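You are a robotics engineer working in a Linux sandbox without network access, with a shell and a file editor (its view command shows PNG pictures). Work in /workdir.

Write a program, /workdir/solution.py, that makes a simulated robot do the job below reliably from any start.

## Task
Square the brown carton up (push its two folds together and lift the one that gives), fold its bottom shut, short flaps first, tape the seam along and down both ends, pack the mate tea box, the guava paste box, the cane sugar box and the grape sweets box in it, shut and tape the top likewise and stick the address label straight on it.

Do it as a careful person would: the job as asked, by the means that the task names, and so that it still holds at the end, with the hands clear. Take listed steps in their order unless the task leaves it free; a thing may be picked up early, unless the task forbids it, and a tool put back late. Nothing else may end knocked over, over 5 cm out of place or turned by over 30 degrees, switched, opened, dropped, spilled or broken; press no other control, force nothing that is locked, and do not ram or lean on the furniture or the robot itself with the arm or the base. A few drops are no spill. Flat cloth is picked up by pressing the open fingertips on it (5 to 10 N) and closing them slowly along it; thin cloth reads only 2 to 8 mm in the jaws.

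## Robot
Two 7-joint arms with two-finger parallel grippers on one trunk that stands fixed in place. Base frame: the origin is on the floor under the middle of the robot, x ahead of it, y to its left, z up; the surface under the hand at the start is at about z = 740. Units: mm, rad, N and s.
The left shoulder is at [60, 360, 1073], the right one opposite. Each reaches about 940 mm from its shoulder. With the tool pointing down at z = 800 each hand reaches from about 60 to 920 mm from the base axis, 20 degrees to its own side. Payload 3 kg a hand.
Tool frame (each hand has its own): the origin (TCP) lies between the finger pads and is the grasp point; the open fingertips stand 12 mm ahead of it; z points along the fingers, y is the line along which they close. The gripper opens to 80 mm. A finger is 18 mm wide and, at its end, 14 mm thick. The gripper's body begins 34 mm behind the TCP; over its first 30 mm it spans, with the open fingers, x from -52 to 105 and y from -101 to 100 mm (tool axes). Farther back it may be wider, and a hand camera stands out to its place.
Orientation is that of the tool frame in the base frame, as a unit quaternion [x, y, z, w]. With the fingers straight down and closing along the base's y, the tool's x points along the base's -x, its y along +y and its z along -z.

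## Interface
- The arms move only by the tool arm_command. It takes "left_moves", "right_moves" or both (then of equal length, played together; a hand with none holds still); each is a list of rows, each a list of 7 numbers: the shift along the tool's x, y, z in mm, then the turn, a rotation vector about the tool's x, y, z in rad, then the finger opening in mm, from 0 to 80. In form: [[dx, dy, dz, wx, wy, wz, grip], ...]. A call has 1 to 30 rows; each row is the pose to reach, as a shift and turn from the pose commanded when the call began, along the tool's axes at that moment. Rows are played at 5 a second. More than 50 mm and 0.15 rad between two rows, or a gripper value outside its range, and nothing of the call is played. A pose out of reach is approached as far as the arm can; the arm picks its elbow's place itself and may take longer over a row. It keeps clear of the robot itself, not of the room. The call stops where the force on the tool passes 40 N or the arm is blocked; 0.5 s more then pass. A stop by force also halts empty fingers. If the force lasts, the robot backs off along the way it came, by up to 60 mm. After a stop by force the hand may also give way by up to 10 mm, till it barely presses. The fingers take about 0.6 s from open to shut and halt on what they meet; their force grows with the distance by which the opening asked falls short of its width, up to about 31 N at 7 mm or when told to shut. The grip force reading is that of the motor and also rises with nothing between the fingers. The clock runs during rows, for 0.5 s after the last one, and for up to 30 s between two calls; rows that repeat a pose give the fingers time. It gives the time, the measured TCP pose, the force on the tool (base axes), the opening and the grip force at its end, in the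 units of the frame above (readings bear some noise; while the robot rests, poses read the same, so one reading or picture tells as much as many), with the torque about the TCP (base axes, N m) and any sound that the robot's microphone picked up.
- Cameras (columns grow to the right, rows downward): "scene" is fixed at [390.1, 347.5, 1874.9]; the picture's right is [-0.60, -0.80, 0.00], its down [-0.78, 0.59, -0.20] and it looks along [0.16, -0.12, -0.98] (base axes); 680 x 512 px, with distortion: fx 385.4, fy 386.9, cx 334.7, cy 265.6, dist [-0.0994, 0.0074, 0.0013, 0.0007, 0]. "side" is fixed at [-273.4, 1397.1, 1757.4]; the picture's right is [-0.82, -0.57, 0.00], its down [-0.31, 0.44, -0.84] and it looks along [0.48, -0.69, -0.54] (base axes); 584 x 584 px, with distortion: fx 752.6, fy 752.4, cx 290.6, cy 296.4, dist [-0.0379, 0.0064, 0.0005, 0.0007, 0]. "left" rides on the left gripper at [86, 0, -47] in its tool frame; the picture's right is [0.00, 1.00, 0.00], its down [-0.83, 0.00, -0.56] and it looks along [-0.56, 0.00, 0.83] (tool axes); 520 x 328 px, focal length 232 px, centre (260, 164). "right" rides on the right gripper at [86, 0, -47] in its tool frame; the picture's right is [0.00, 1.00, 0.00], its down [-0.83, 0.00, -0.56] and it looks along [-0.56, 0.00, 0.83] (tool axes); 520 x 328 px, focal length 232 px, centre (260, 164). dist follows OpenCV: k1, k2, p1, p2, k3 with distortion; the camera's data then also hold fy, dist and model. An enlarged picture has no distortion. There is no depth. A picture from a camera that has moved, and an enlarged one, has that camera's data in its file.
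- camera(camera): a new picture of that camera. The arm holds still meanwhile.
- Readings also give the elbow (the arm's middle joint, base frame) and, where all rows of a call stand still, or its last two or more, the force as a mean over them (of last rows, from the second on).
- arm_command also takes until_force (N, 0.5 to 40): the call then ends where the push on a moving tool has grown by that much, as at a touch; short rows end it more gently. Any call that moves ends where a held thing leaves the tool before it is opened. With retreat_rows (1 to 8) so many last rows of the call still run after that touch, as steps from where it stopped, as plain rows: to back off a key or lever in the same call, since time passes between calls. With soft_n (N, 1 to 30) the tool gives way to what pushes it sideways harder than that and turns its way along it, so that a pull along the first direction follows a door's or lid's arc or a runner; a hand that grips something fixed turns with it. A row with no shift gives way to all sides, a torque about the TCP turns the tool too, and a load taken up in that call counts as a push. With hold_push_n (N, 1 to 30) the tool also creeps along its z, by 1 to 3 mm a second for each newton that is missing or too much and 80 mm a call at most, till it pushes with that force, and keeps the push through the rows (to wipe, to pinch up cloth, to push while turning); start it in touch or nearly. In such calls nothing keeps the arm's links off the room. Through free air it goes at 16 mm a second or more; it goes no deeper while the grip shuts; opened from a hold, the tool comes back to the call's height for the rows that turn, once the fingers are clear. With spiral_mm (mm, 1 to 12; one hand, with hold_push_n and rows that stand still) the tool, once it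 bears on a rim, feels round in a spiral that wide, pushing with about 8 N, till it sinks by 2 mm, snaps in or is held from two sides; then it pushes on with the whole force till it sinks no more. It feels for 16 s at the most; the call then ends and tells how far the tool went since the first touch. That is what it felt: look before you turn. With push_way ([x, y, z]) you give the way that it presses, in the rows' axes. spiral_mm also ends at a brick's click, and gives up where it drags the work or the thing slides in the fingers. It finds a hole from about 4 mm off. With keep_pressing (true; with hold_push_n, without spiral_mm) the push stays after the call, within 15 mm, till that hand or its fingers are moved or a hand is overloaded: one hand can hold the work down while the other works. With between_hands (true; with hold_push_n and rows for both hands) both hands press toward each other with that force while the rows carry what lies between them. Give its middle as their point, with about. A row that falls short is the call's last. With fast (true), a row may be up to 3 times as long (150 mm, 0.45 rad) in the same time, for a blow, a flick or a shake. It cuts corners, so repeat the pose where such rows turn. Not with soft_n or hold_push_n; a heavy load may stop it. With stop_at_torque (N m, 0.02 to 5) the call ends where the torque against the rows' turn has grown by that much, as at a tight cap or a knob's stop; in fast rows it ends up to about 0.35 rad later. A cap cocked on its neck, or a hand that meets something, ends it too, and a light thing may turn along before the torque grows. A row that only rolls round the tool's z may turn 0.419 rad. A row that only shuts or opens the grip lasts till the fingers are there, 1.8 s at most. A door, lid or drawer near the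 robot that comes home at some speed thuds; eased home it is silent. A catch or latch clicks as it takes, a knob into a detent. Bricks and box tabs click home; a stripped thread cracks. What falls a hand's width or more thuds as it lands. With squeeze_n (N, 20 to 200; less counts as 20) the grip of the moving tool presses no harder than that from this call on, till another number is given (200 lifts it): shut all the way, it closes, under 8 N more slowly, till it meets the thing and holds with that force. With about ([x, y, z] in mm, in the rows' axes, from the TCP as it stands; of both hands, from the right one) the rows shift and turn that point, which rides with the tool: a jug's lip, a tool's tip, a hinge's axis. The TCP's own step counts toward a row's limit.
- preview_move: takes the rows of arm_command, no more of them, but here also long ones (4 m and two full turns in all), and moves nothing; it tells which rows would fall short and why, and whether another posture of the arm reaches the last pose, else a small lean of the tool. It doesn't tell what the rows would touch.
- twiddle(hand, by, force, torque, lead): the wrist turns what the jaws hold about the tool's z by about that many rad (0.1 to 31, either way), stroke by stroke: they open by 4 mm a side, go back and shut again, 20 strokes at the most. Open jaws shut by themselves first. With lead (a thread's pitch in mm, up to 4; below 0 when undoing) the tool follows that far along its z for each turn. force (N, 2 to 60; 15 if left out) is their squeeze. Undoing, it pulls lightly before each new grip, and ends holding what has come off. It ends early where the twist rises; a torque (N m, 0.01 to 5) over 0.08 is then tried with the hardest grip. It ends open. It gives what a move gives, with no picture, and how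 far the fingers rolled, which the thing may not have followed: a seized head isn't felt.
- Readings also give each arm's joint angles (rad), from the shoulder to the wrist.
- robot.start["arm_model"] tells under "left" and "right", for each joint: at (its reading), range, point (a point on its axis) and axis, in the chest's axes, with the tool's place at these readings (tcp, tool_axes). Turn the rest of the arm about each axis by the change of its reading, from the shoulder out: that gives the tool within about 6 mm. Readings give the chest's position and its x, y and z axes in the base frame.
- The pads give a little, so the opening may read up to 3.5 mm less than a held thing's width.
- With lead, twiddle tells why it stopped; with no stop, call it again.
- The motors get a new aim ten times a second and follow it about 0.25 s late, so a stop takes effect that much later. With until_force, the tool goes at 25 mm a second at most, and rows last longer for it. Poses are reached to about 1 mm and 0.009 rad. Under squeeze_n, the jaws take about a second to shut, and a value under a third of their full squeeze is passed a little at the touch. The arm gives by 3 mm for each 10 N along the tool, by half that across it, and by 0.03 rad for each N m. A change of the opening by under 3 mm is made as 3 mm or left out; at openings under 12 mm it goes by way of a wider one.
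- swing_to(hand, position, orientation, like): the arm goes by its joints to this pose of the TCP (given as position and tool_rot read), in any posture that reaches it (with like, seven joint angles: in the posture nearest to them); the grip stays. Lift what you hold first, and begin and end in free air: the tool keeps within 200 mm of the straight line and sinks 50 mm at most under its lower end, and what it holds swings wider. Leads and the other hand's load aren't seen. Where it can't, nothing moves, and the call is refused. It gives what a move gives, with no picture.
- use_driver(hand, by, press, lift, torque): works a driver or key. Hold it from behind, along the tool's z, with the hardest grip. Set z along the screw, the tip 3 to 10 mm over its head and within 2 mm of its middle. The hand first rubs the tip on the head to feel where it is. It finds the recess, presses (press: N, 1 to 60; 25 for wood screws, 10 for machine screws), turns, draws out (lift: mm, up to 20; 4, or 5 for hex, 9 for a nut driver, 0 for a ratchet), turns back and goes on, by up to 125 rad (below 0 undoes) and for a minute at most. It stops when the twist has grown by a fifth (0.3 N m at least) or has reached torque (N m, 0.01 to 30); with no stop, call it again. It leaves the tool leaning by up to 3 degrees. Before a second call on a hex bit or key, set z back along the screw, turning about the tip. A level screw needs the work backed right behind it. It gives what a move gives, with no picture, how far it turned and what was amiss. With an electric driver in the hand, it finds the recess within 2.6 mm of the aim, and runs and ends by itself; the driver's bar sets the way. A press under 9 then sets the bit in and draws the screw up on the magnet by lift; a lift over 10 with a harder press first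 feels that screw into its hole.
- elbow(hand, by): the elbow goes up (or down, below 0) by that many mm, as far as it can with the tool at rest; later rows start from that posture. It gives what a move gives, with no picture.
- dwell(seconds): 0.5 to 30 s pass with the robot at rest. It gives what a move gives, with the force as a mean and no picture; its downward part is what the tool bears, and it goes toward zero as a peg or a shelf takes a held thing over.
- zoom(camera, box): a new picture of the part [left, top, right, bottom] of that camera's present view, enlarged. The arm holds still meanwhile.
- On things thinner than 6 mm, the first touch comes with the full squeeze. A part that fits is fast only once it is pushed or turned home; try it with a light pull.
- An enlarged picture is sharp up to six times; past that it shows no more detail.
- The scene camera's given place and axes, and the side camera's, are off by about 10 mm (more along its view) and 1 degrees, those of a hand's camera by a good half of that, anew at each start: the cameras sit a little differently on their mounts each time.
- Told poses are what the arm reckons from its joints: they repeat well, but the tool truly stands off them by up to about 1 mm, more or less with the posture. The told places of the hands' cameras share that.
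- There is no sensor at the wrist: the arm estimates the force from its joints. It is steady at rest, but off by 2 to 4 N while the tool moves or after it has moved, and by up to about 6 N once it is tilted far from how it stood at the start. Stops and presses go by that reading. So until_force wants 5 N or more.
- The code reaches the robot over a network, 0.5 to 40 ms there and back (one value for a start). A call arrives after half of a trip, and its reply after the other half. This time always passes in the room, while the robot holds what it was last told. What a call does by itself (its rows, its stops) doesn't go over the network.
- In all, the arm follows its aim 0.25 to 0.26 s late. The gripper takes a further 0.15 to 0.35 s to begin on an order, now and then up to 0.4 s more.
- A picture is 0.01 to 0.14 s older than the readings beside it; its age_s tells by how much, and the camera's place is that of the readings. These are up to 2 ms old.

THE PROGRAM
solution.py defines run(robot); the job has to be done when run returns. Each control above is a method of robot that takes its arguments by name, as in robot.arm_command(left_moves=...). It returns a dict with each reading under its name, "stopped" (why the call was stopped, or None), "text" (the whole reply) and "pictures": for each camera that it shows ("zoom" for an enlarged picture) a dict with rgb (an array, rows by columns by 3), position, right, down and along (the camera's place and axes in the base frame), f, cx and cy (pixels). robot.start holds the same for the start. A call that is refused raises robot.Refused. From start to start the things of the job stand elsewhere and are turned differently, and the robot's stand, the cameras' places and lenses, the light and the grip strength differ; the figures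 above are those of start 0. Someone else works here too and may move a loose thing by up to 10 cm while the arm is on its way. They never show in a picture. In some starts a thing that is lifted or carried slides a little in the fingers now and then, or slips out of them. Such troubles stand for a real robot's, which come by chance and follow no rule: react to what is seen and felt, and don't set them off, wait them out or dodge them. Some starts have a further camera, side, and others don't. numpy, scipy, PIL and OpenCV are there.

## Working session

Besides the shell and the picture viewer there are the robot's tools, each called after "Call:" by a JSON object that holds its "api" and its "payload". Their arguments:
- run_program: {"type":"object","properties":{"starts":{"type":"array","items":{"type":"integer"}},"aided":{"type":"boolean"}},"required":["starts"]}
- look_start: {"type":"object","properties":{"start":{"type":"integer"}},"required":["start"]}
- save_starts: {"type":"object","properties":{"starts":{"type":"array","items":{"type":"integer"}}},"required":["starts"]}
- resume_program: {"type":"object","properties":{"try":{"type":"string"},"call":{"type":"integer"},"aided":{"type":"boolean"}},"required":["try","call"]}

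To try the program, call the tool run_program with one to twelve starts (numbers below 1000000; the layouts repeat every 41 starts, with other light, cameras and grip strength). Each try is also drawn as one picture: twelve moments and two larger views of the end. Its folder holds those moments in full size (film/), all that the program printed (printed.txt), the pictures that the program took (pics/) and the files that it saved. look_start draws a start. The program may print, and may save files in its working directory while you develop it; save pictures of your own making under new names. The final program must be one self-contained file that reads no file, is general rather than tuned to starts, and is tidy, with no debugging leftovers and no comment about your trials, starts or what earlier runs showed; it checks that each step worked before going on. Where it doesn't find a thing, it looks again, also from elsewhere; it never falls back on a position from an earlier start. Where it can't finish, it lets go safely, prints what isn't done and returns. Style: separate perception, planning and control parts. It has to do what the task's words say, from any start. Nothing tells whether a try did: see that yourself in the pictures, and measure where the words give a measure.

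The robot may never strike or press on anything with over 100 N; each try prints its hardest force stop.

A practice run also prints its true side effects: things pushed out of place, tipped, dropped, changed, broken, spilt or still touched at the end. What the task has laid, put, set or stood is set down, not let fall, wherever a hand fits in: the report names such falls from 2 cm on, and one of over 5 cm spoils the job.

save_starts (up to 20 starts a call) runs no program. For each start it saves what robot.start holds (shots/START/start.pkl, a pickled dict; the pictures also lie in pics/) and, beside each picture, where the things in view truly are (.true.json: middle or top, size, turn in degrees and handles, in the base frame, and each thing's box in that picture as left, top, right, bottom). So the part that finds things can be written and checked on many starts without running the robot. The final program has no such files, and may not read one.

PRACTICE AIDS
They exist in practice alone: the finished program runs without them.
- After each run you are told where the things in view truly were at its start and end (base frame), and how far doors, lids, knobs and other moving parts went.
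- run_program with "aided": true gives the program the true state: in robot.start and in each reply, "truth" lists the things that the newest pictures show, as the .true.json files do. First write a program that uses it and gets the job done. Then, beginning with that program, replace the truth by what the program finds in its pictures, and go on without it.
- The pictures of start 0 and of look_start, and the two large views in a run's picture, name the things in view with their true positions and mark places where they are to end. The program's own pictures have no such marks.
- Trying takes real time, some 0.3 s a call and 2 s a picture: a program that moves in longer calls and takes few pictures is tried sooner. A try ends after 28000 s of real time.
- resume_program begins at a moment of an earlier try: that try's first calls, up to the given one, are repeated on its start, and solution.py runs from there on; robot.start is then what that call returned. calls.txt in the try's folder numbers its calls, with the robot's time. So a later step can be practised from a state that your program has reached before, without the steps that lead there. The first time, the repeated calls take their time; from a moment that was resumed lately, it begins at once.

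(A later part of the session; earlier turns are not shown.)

View /workdir/dev/m1.png

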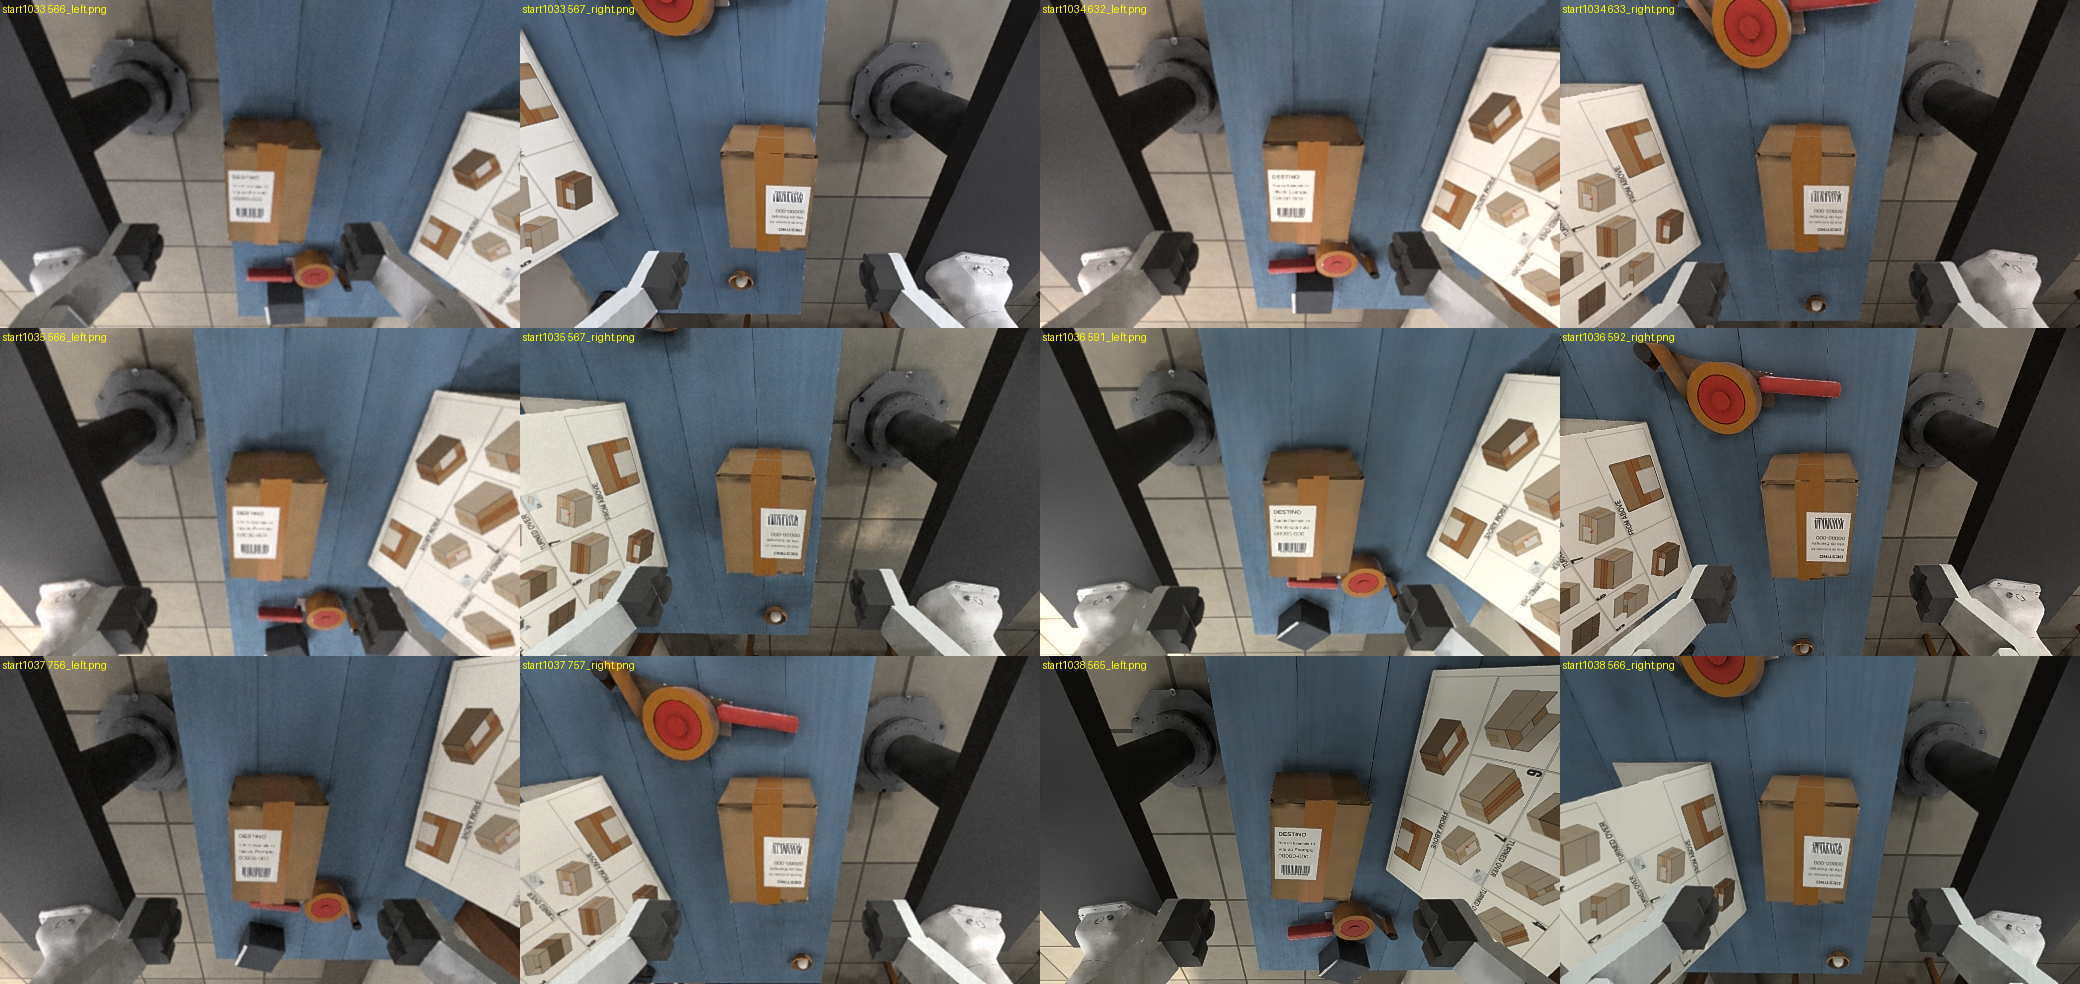

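View /workdir/dev/m2.png

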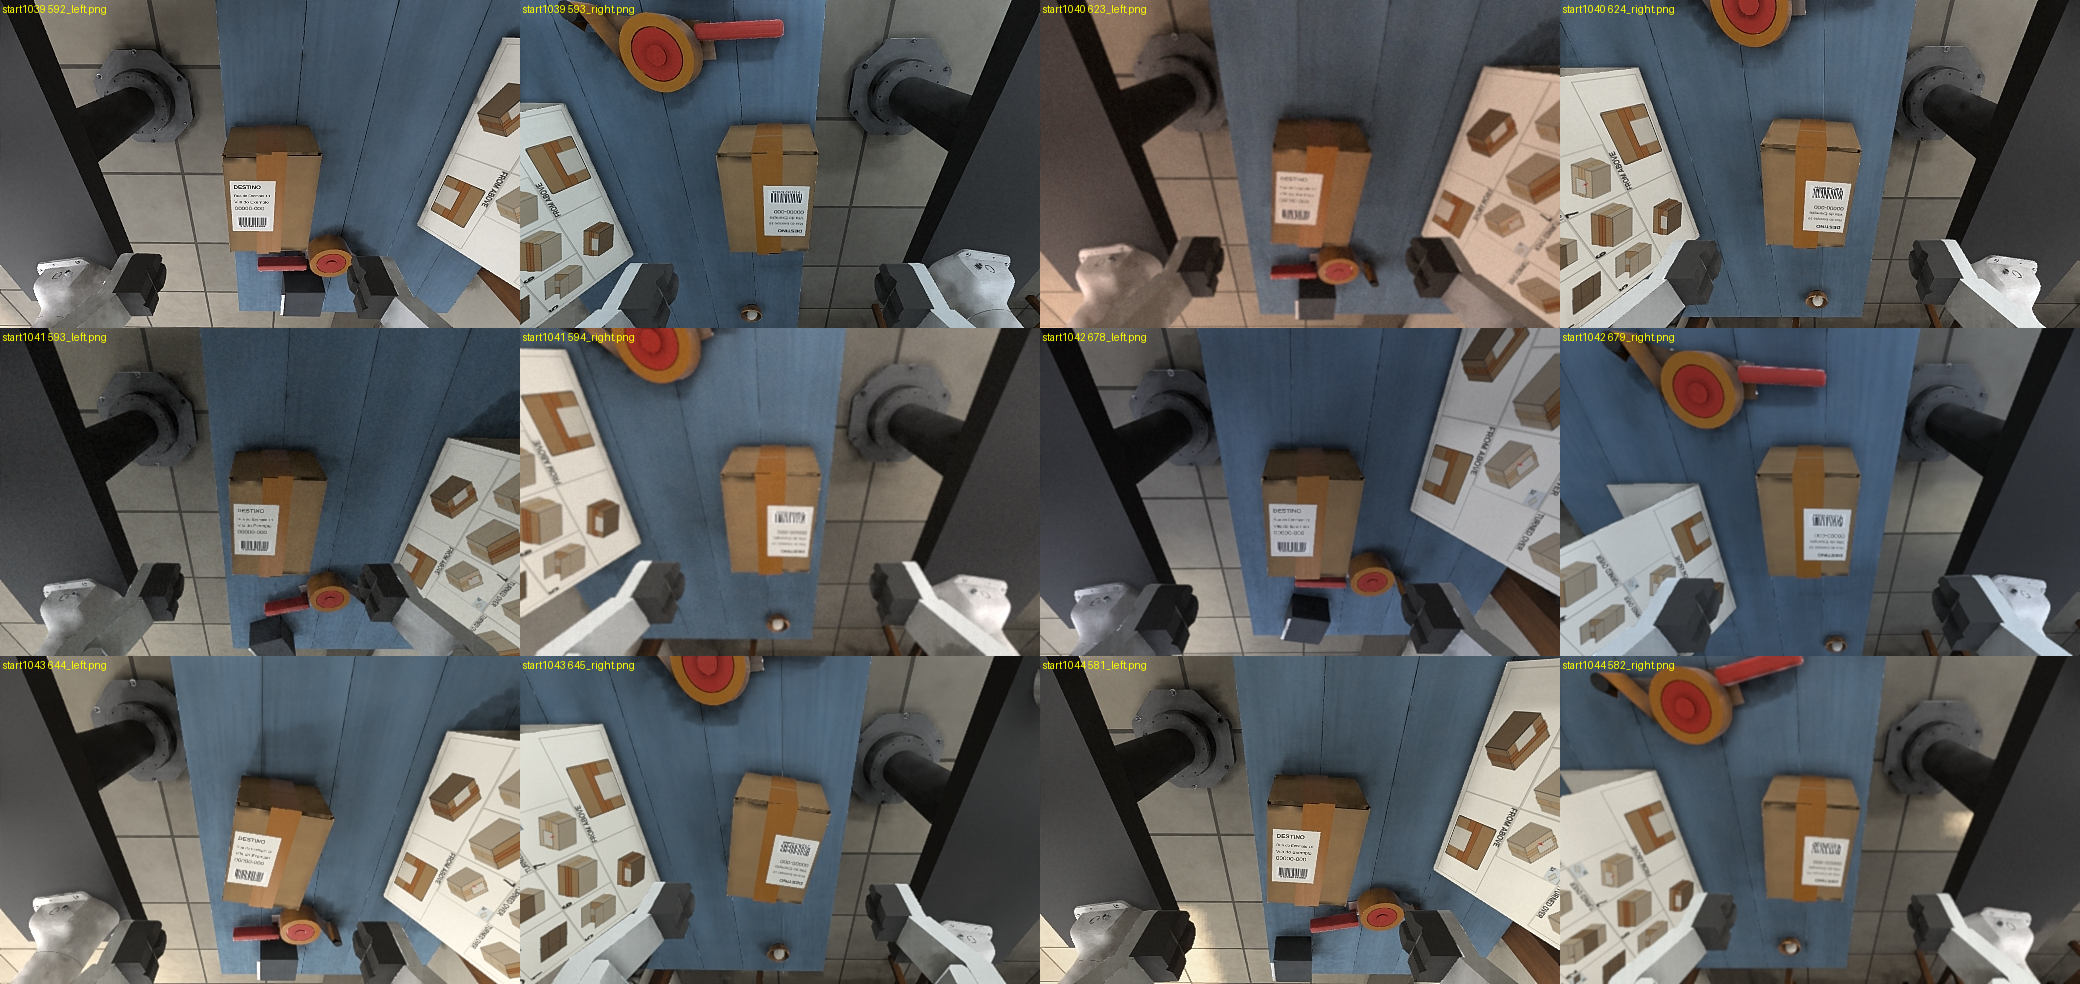

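View /workdir/dev/m3.png

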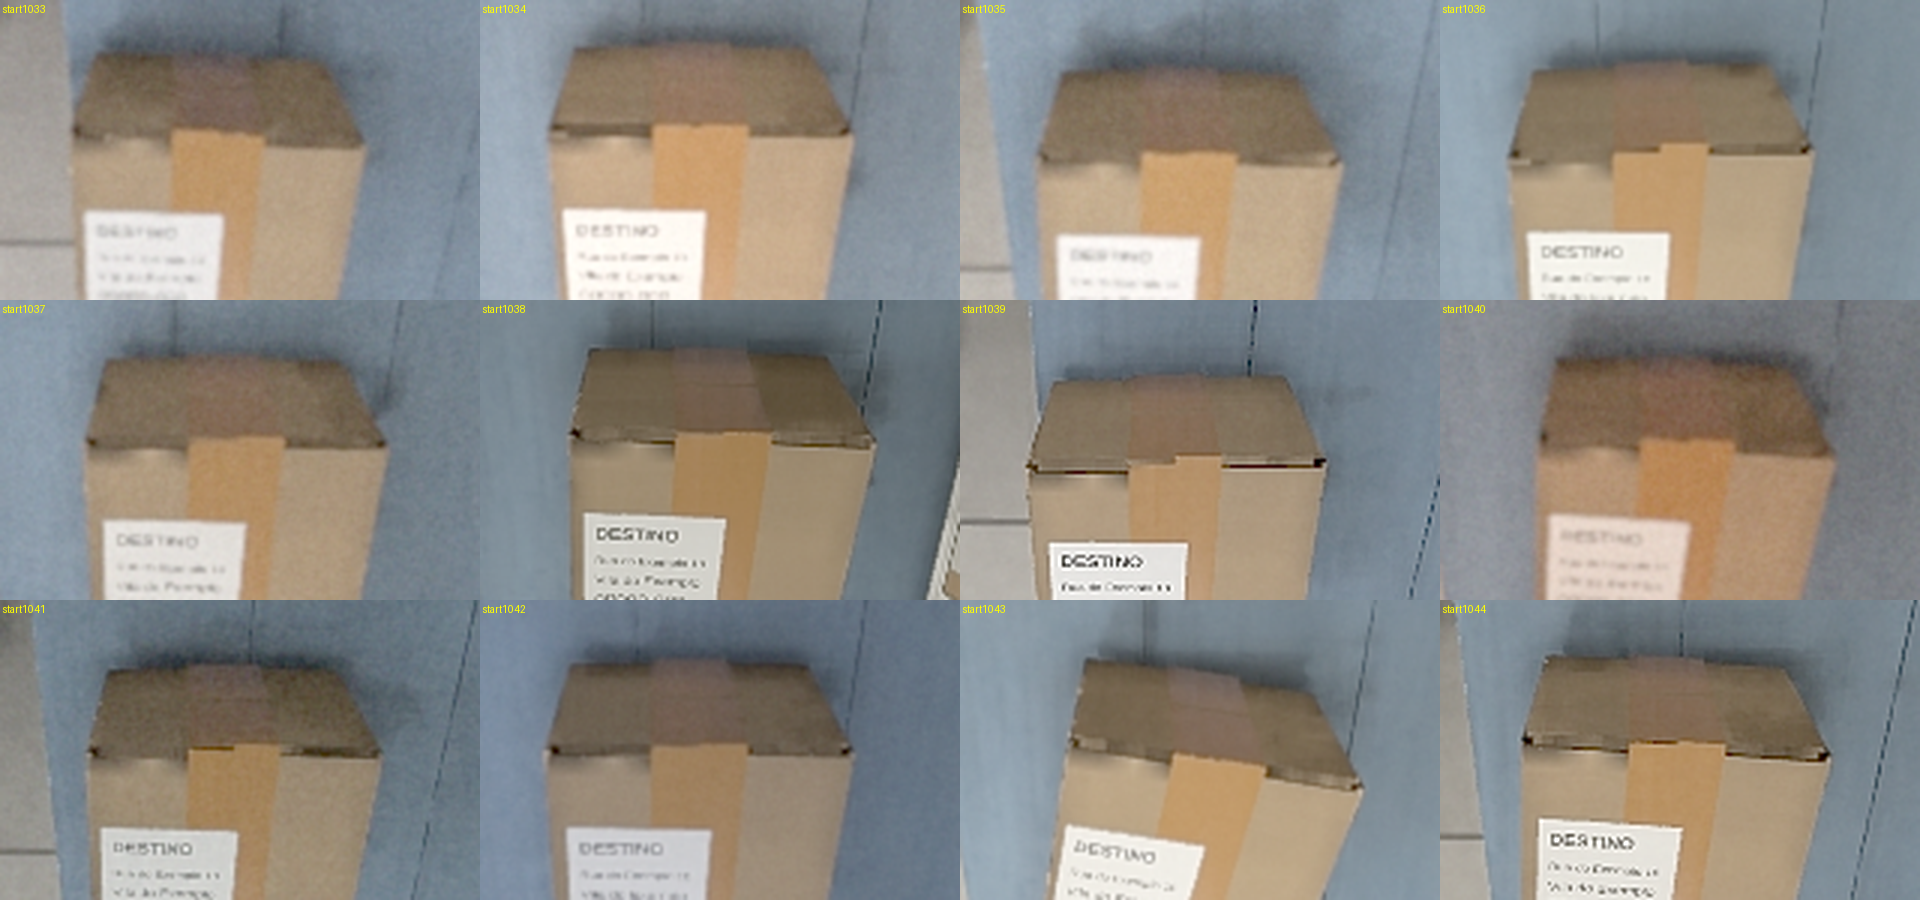

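View /workdir/dev/m4.png

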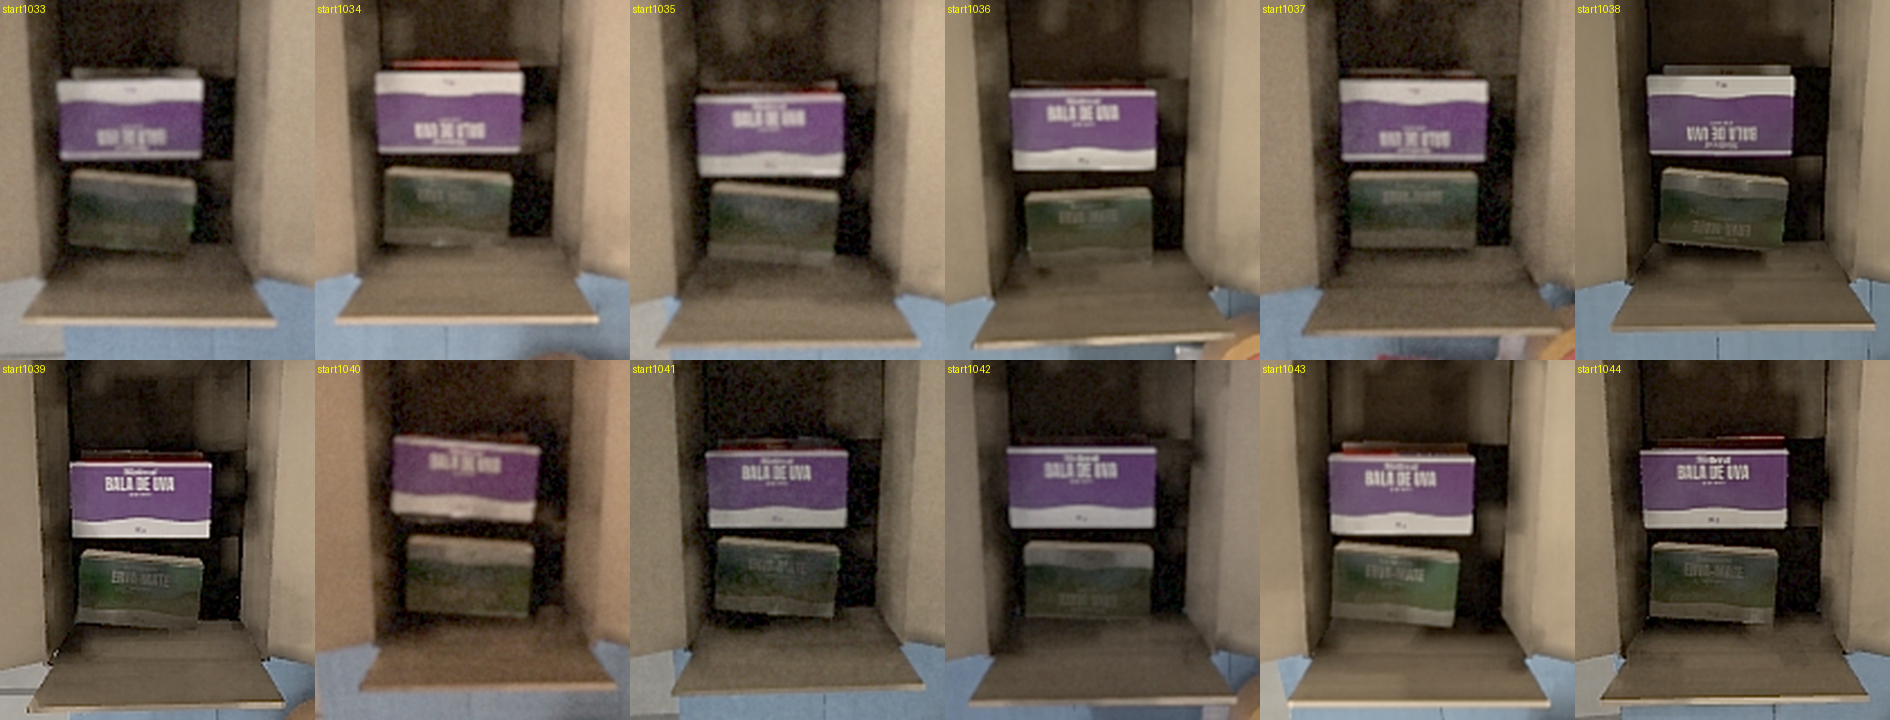

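View /workdir/dev/m5.png

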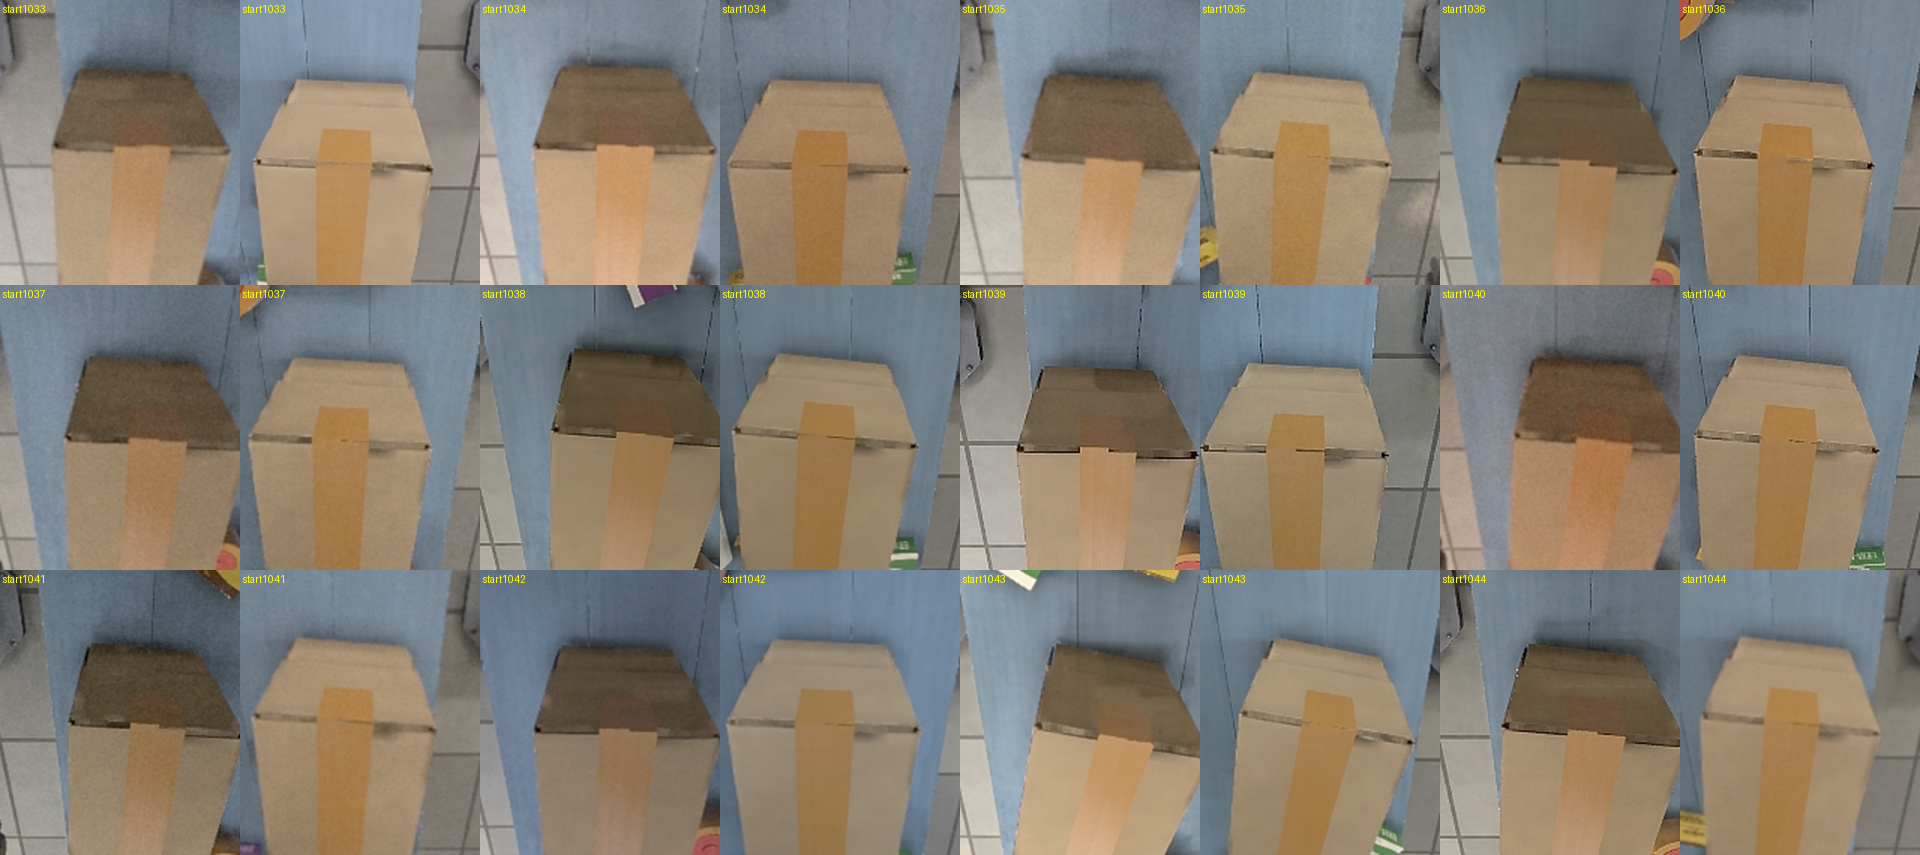

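```bash
cd /workdir && cmp solution.py dev/final_107.py && echo "identical to tested build" && python3 -m py_compile solution.py && echo compiles && wc -l solution.py && echo "--- imports" && grep -nE "^(import|from) " solution.py && echo "--- file access / aid words" && (grep -nE "open\(|pickle|np\.load|imread|imwrite|truth|\.json" solution.py || echo none); ls -dt */ | head -8
```

```text
identical to tested build
compiles
2444 solution.py
--- imports
7:import itertools
8:import re
9:from contextlib import contextmanager, suppress
10:from dataclasses import dataclass, field, replace
11:from functools import partial
13:import cv2
14:import numpy as np
15:from scipy.optimize import least_squares
16:from scipy.spatial.transform import Rotation
--- file access / aid words
none
__pycache__/
dev/
runs/
src/
shots/
pics/
start0/
```

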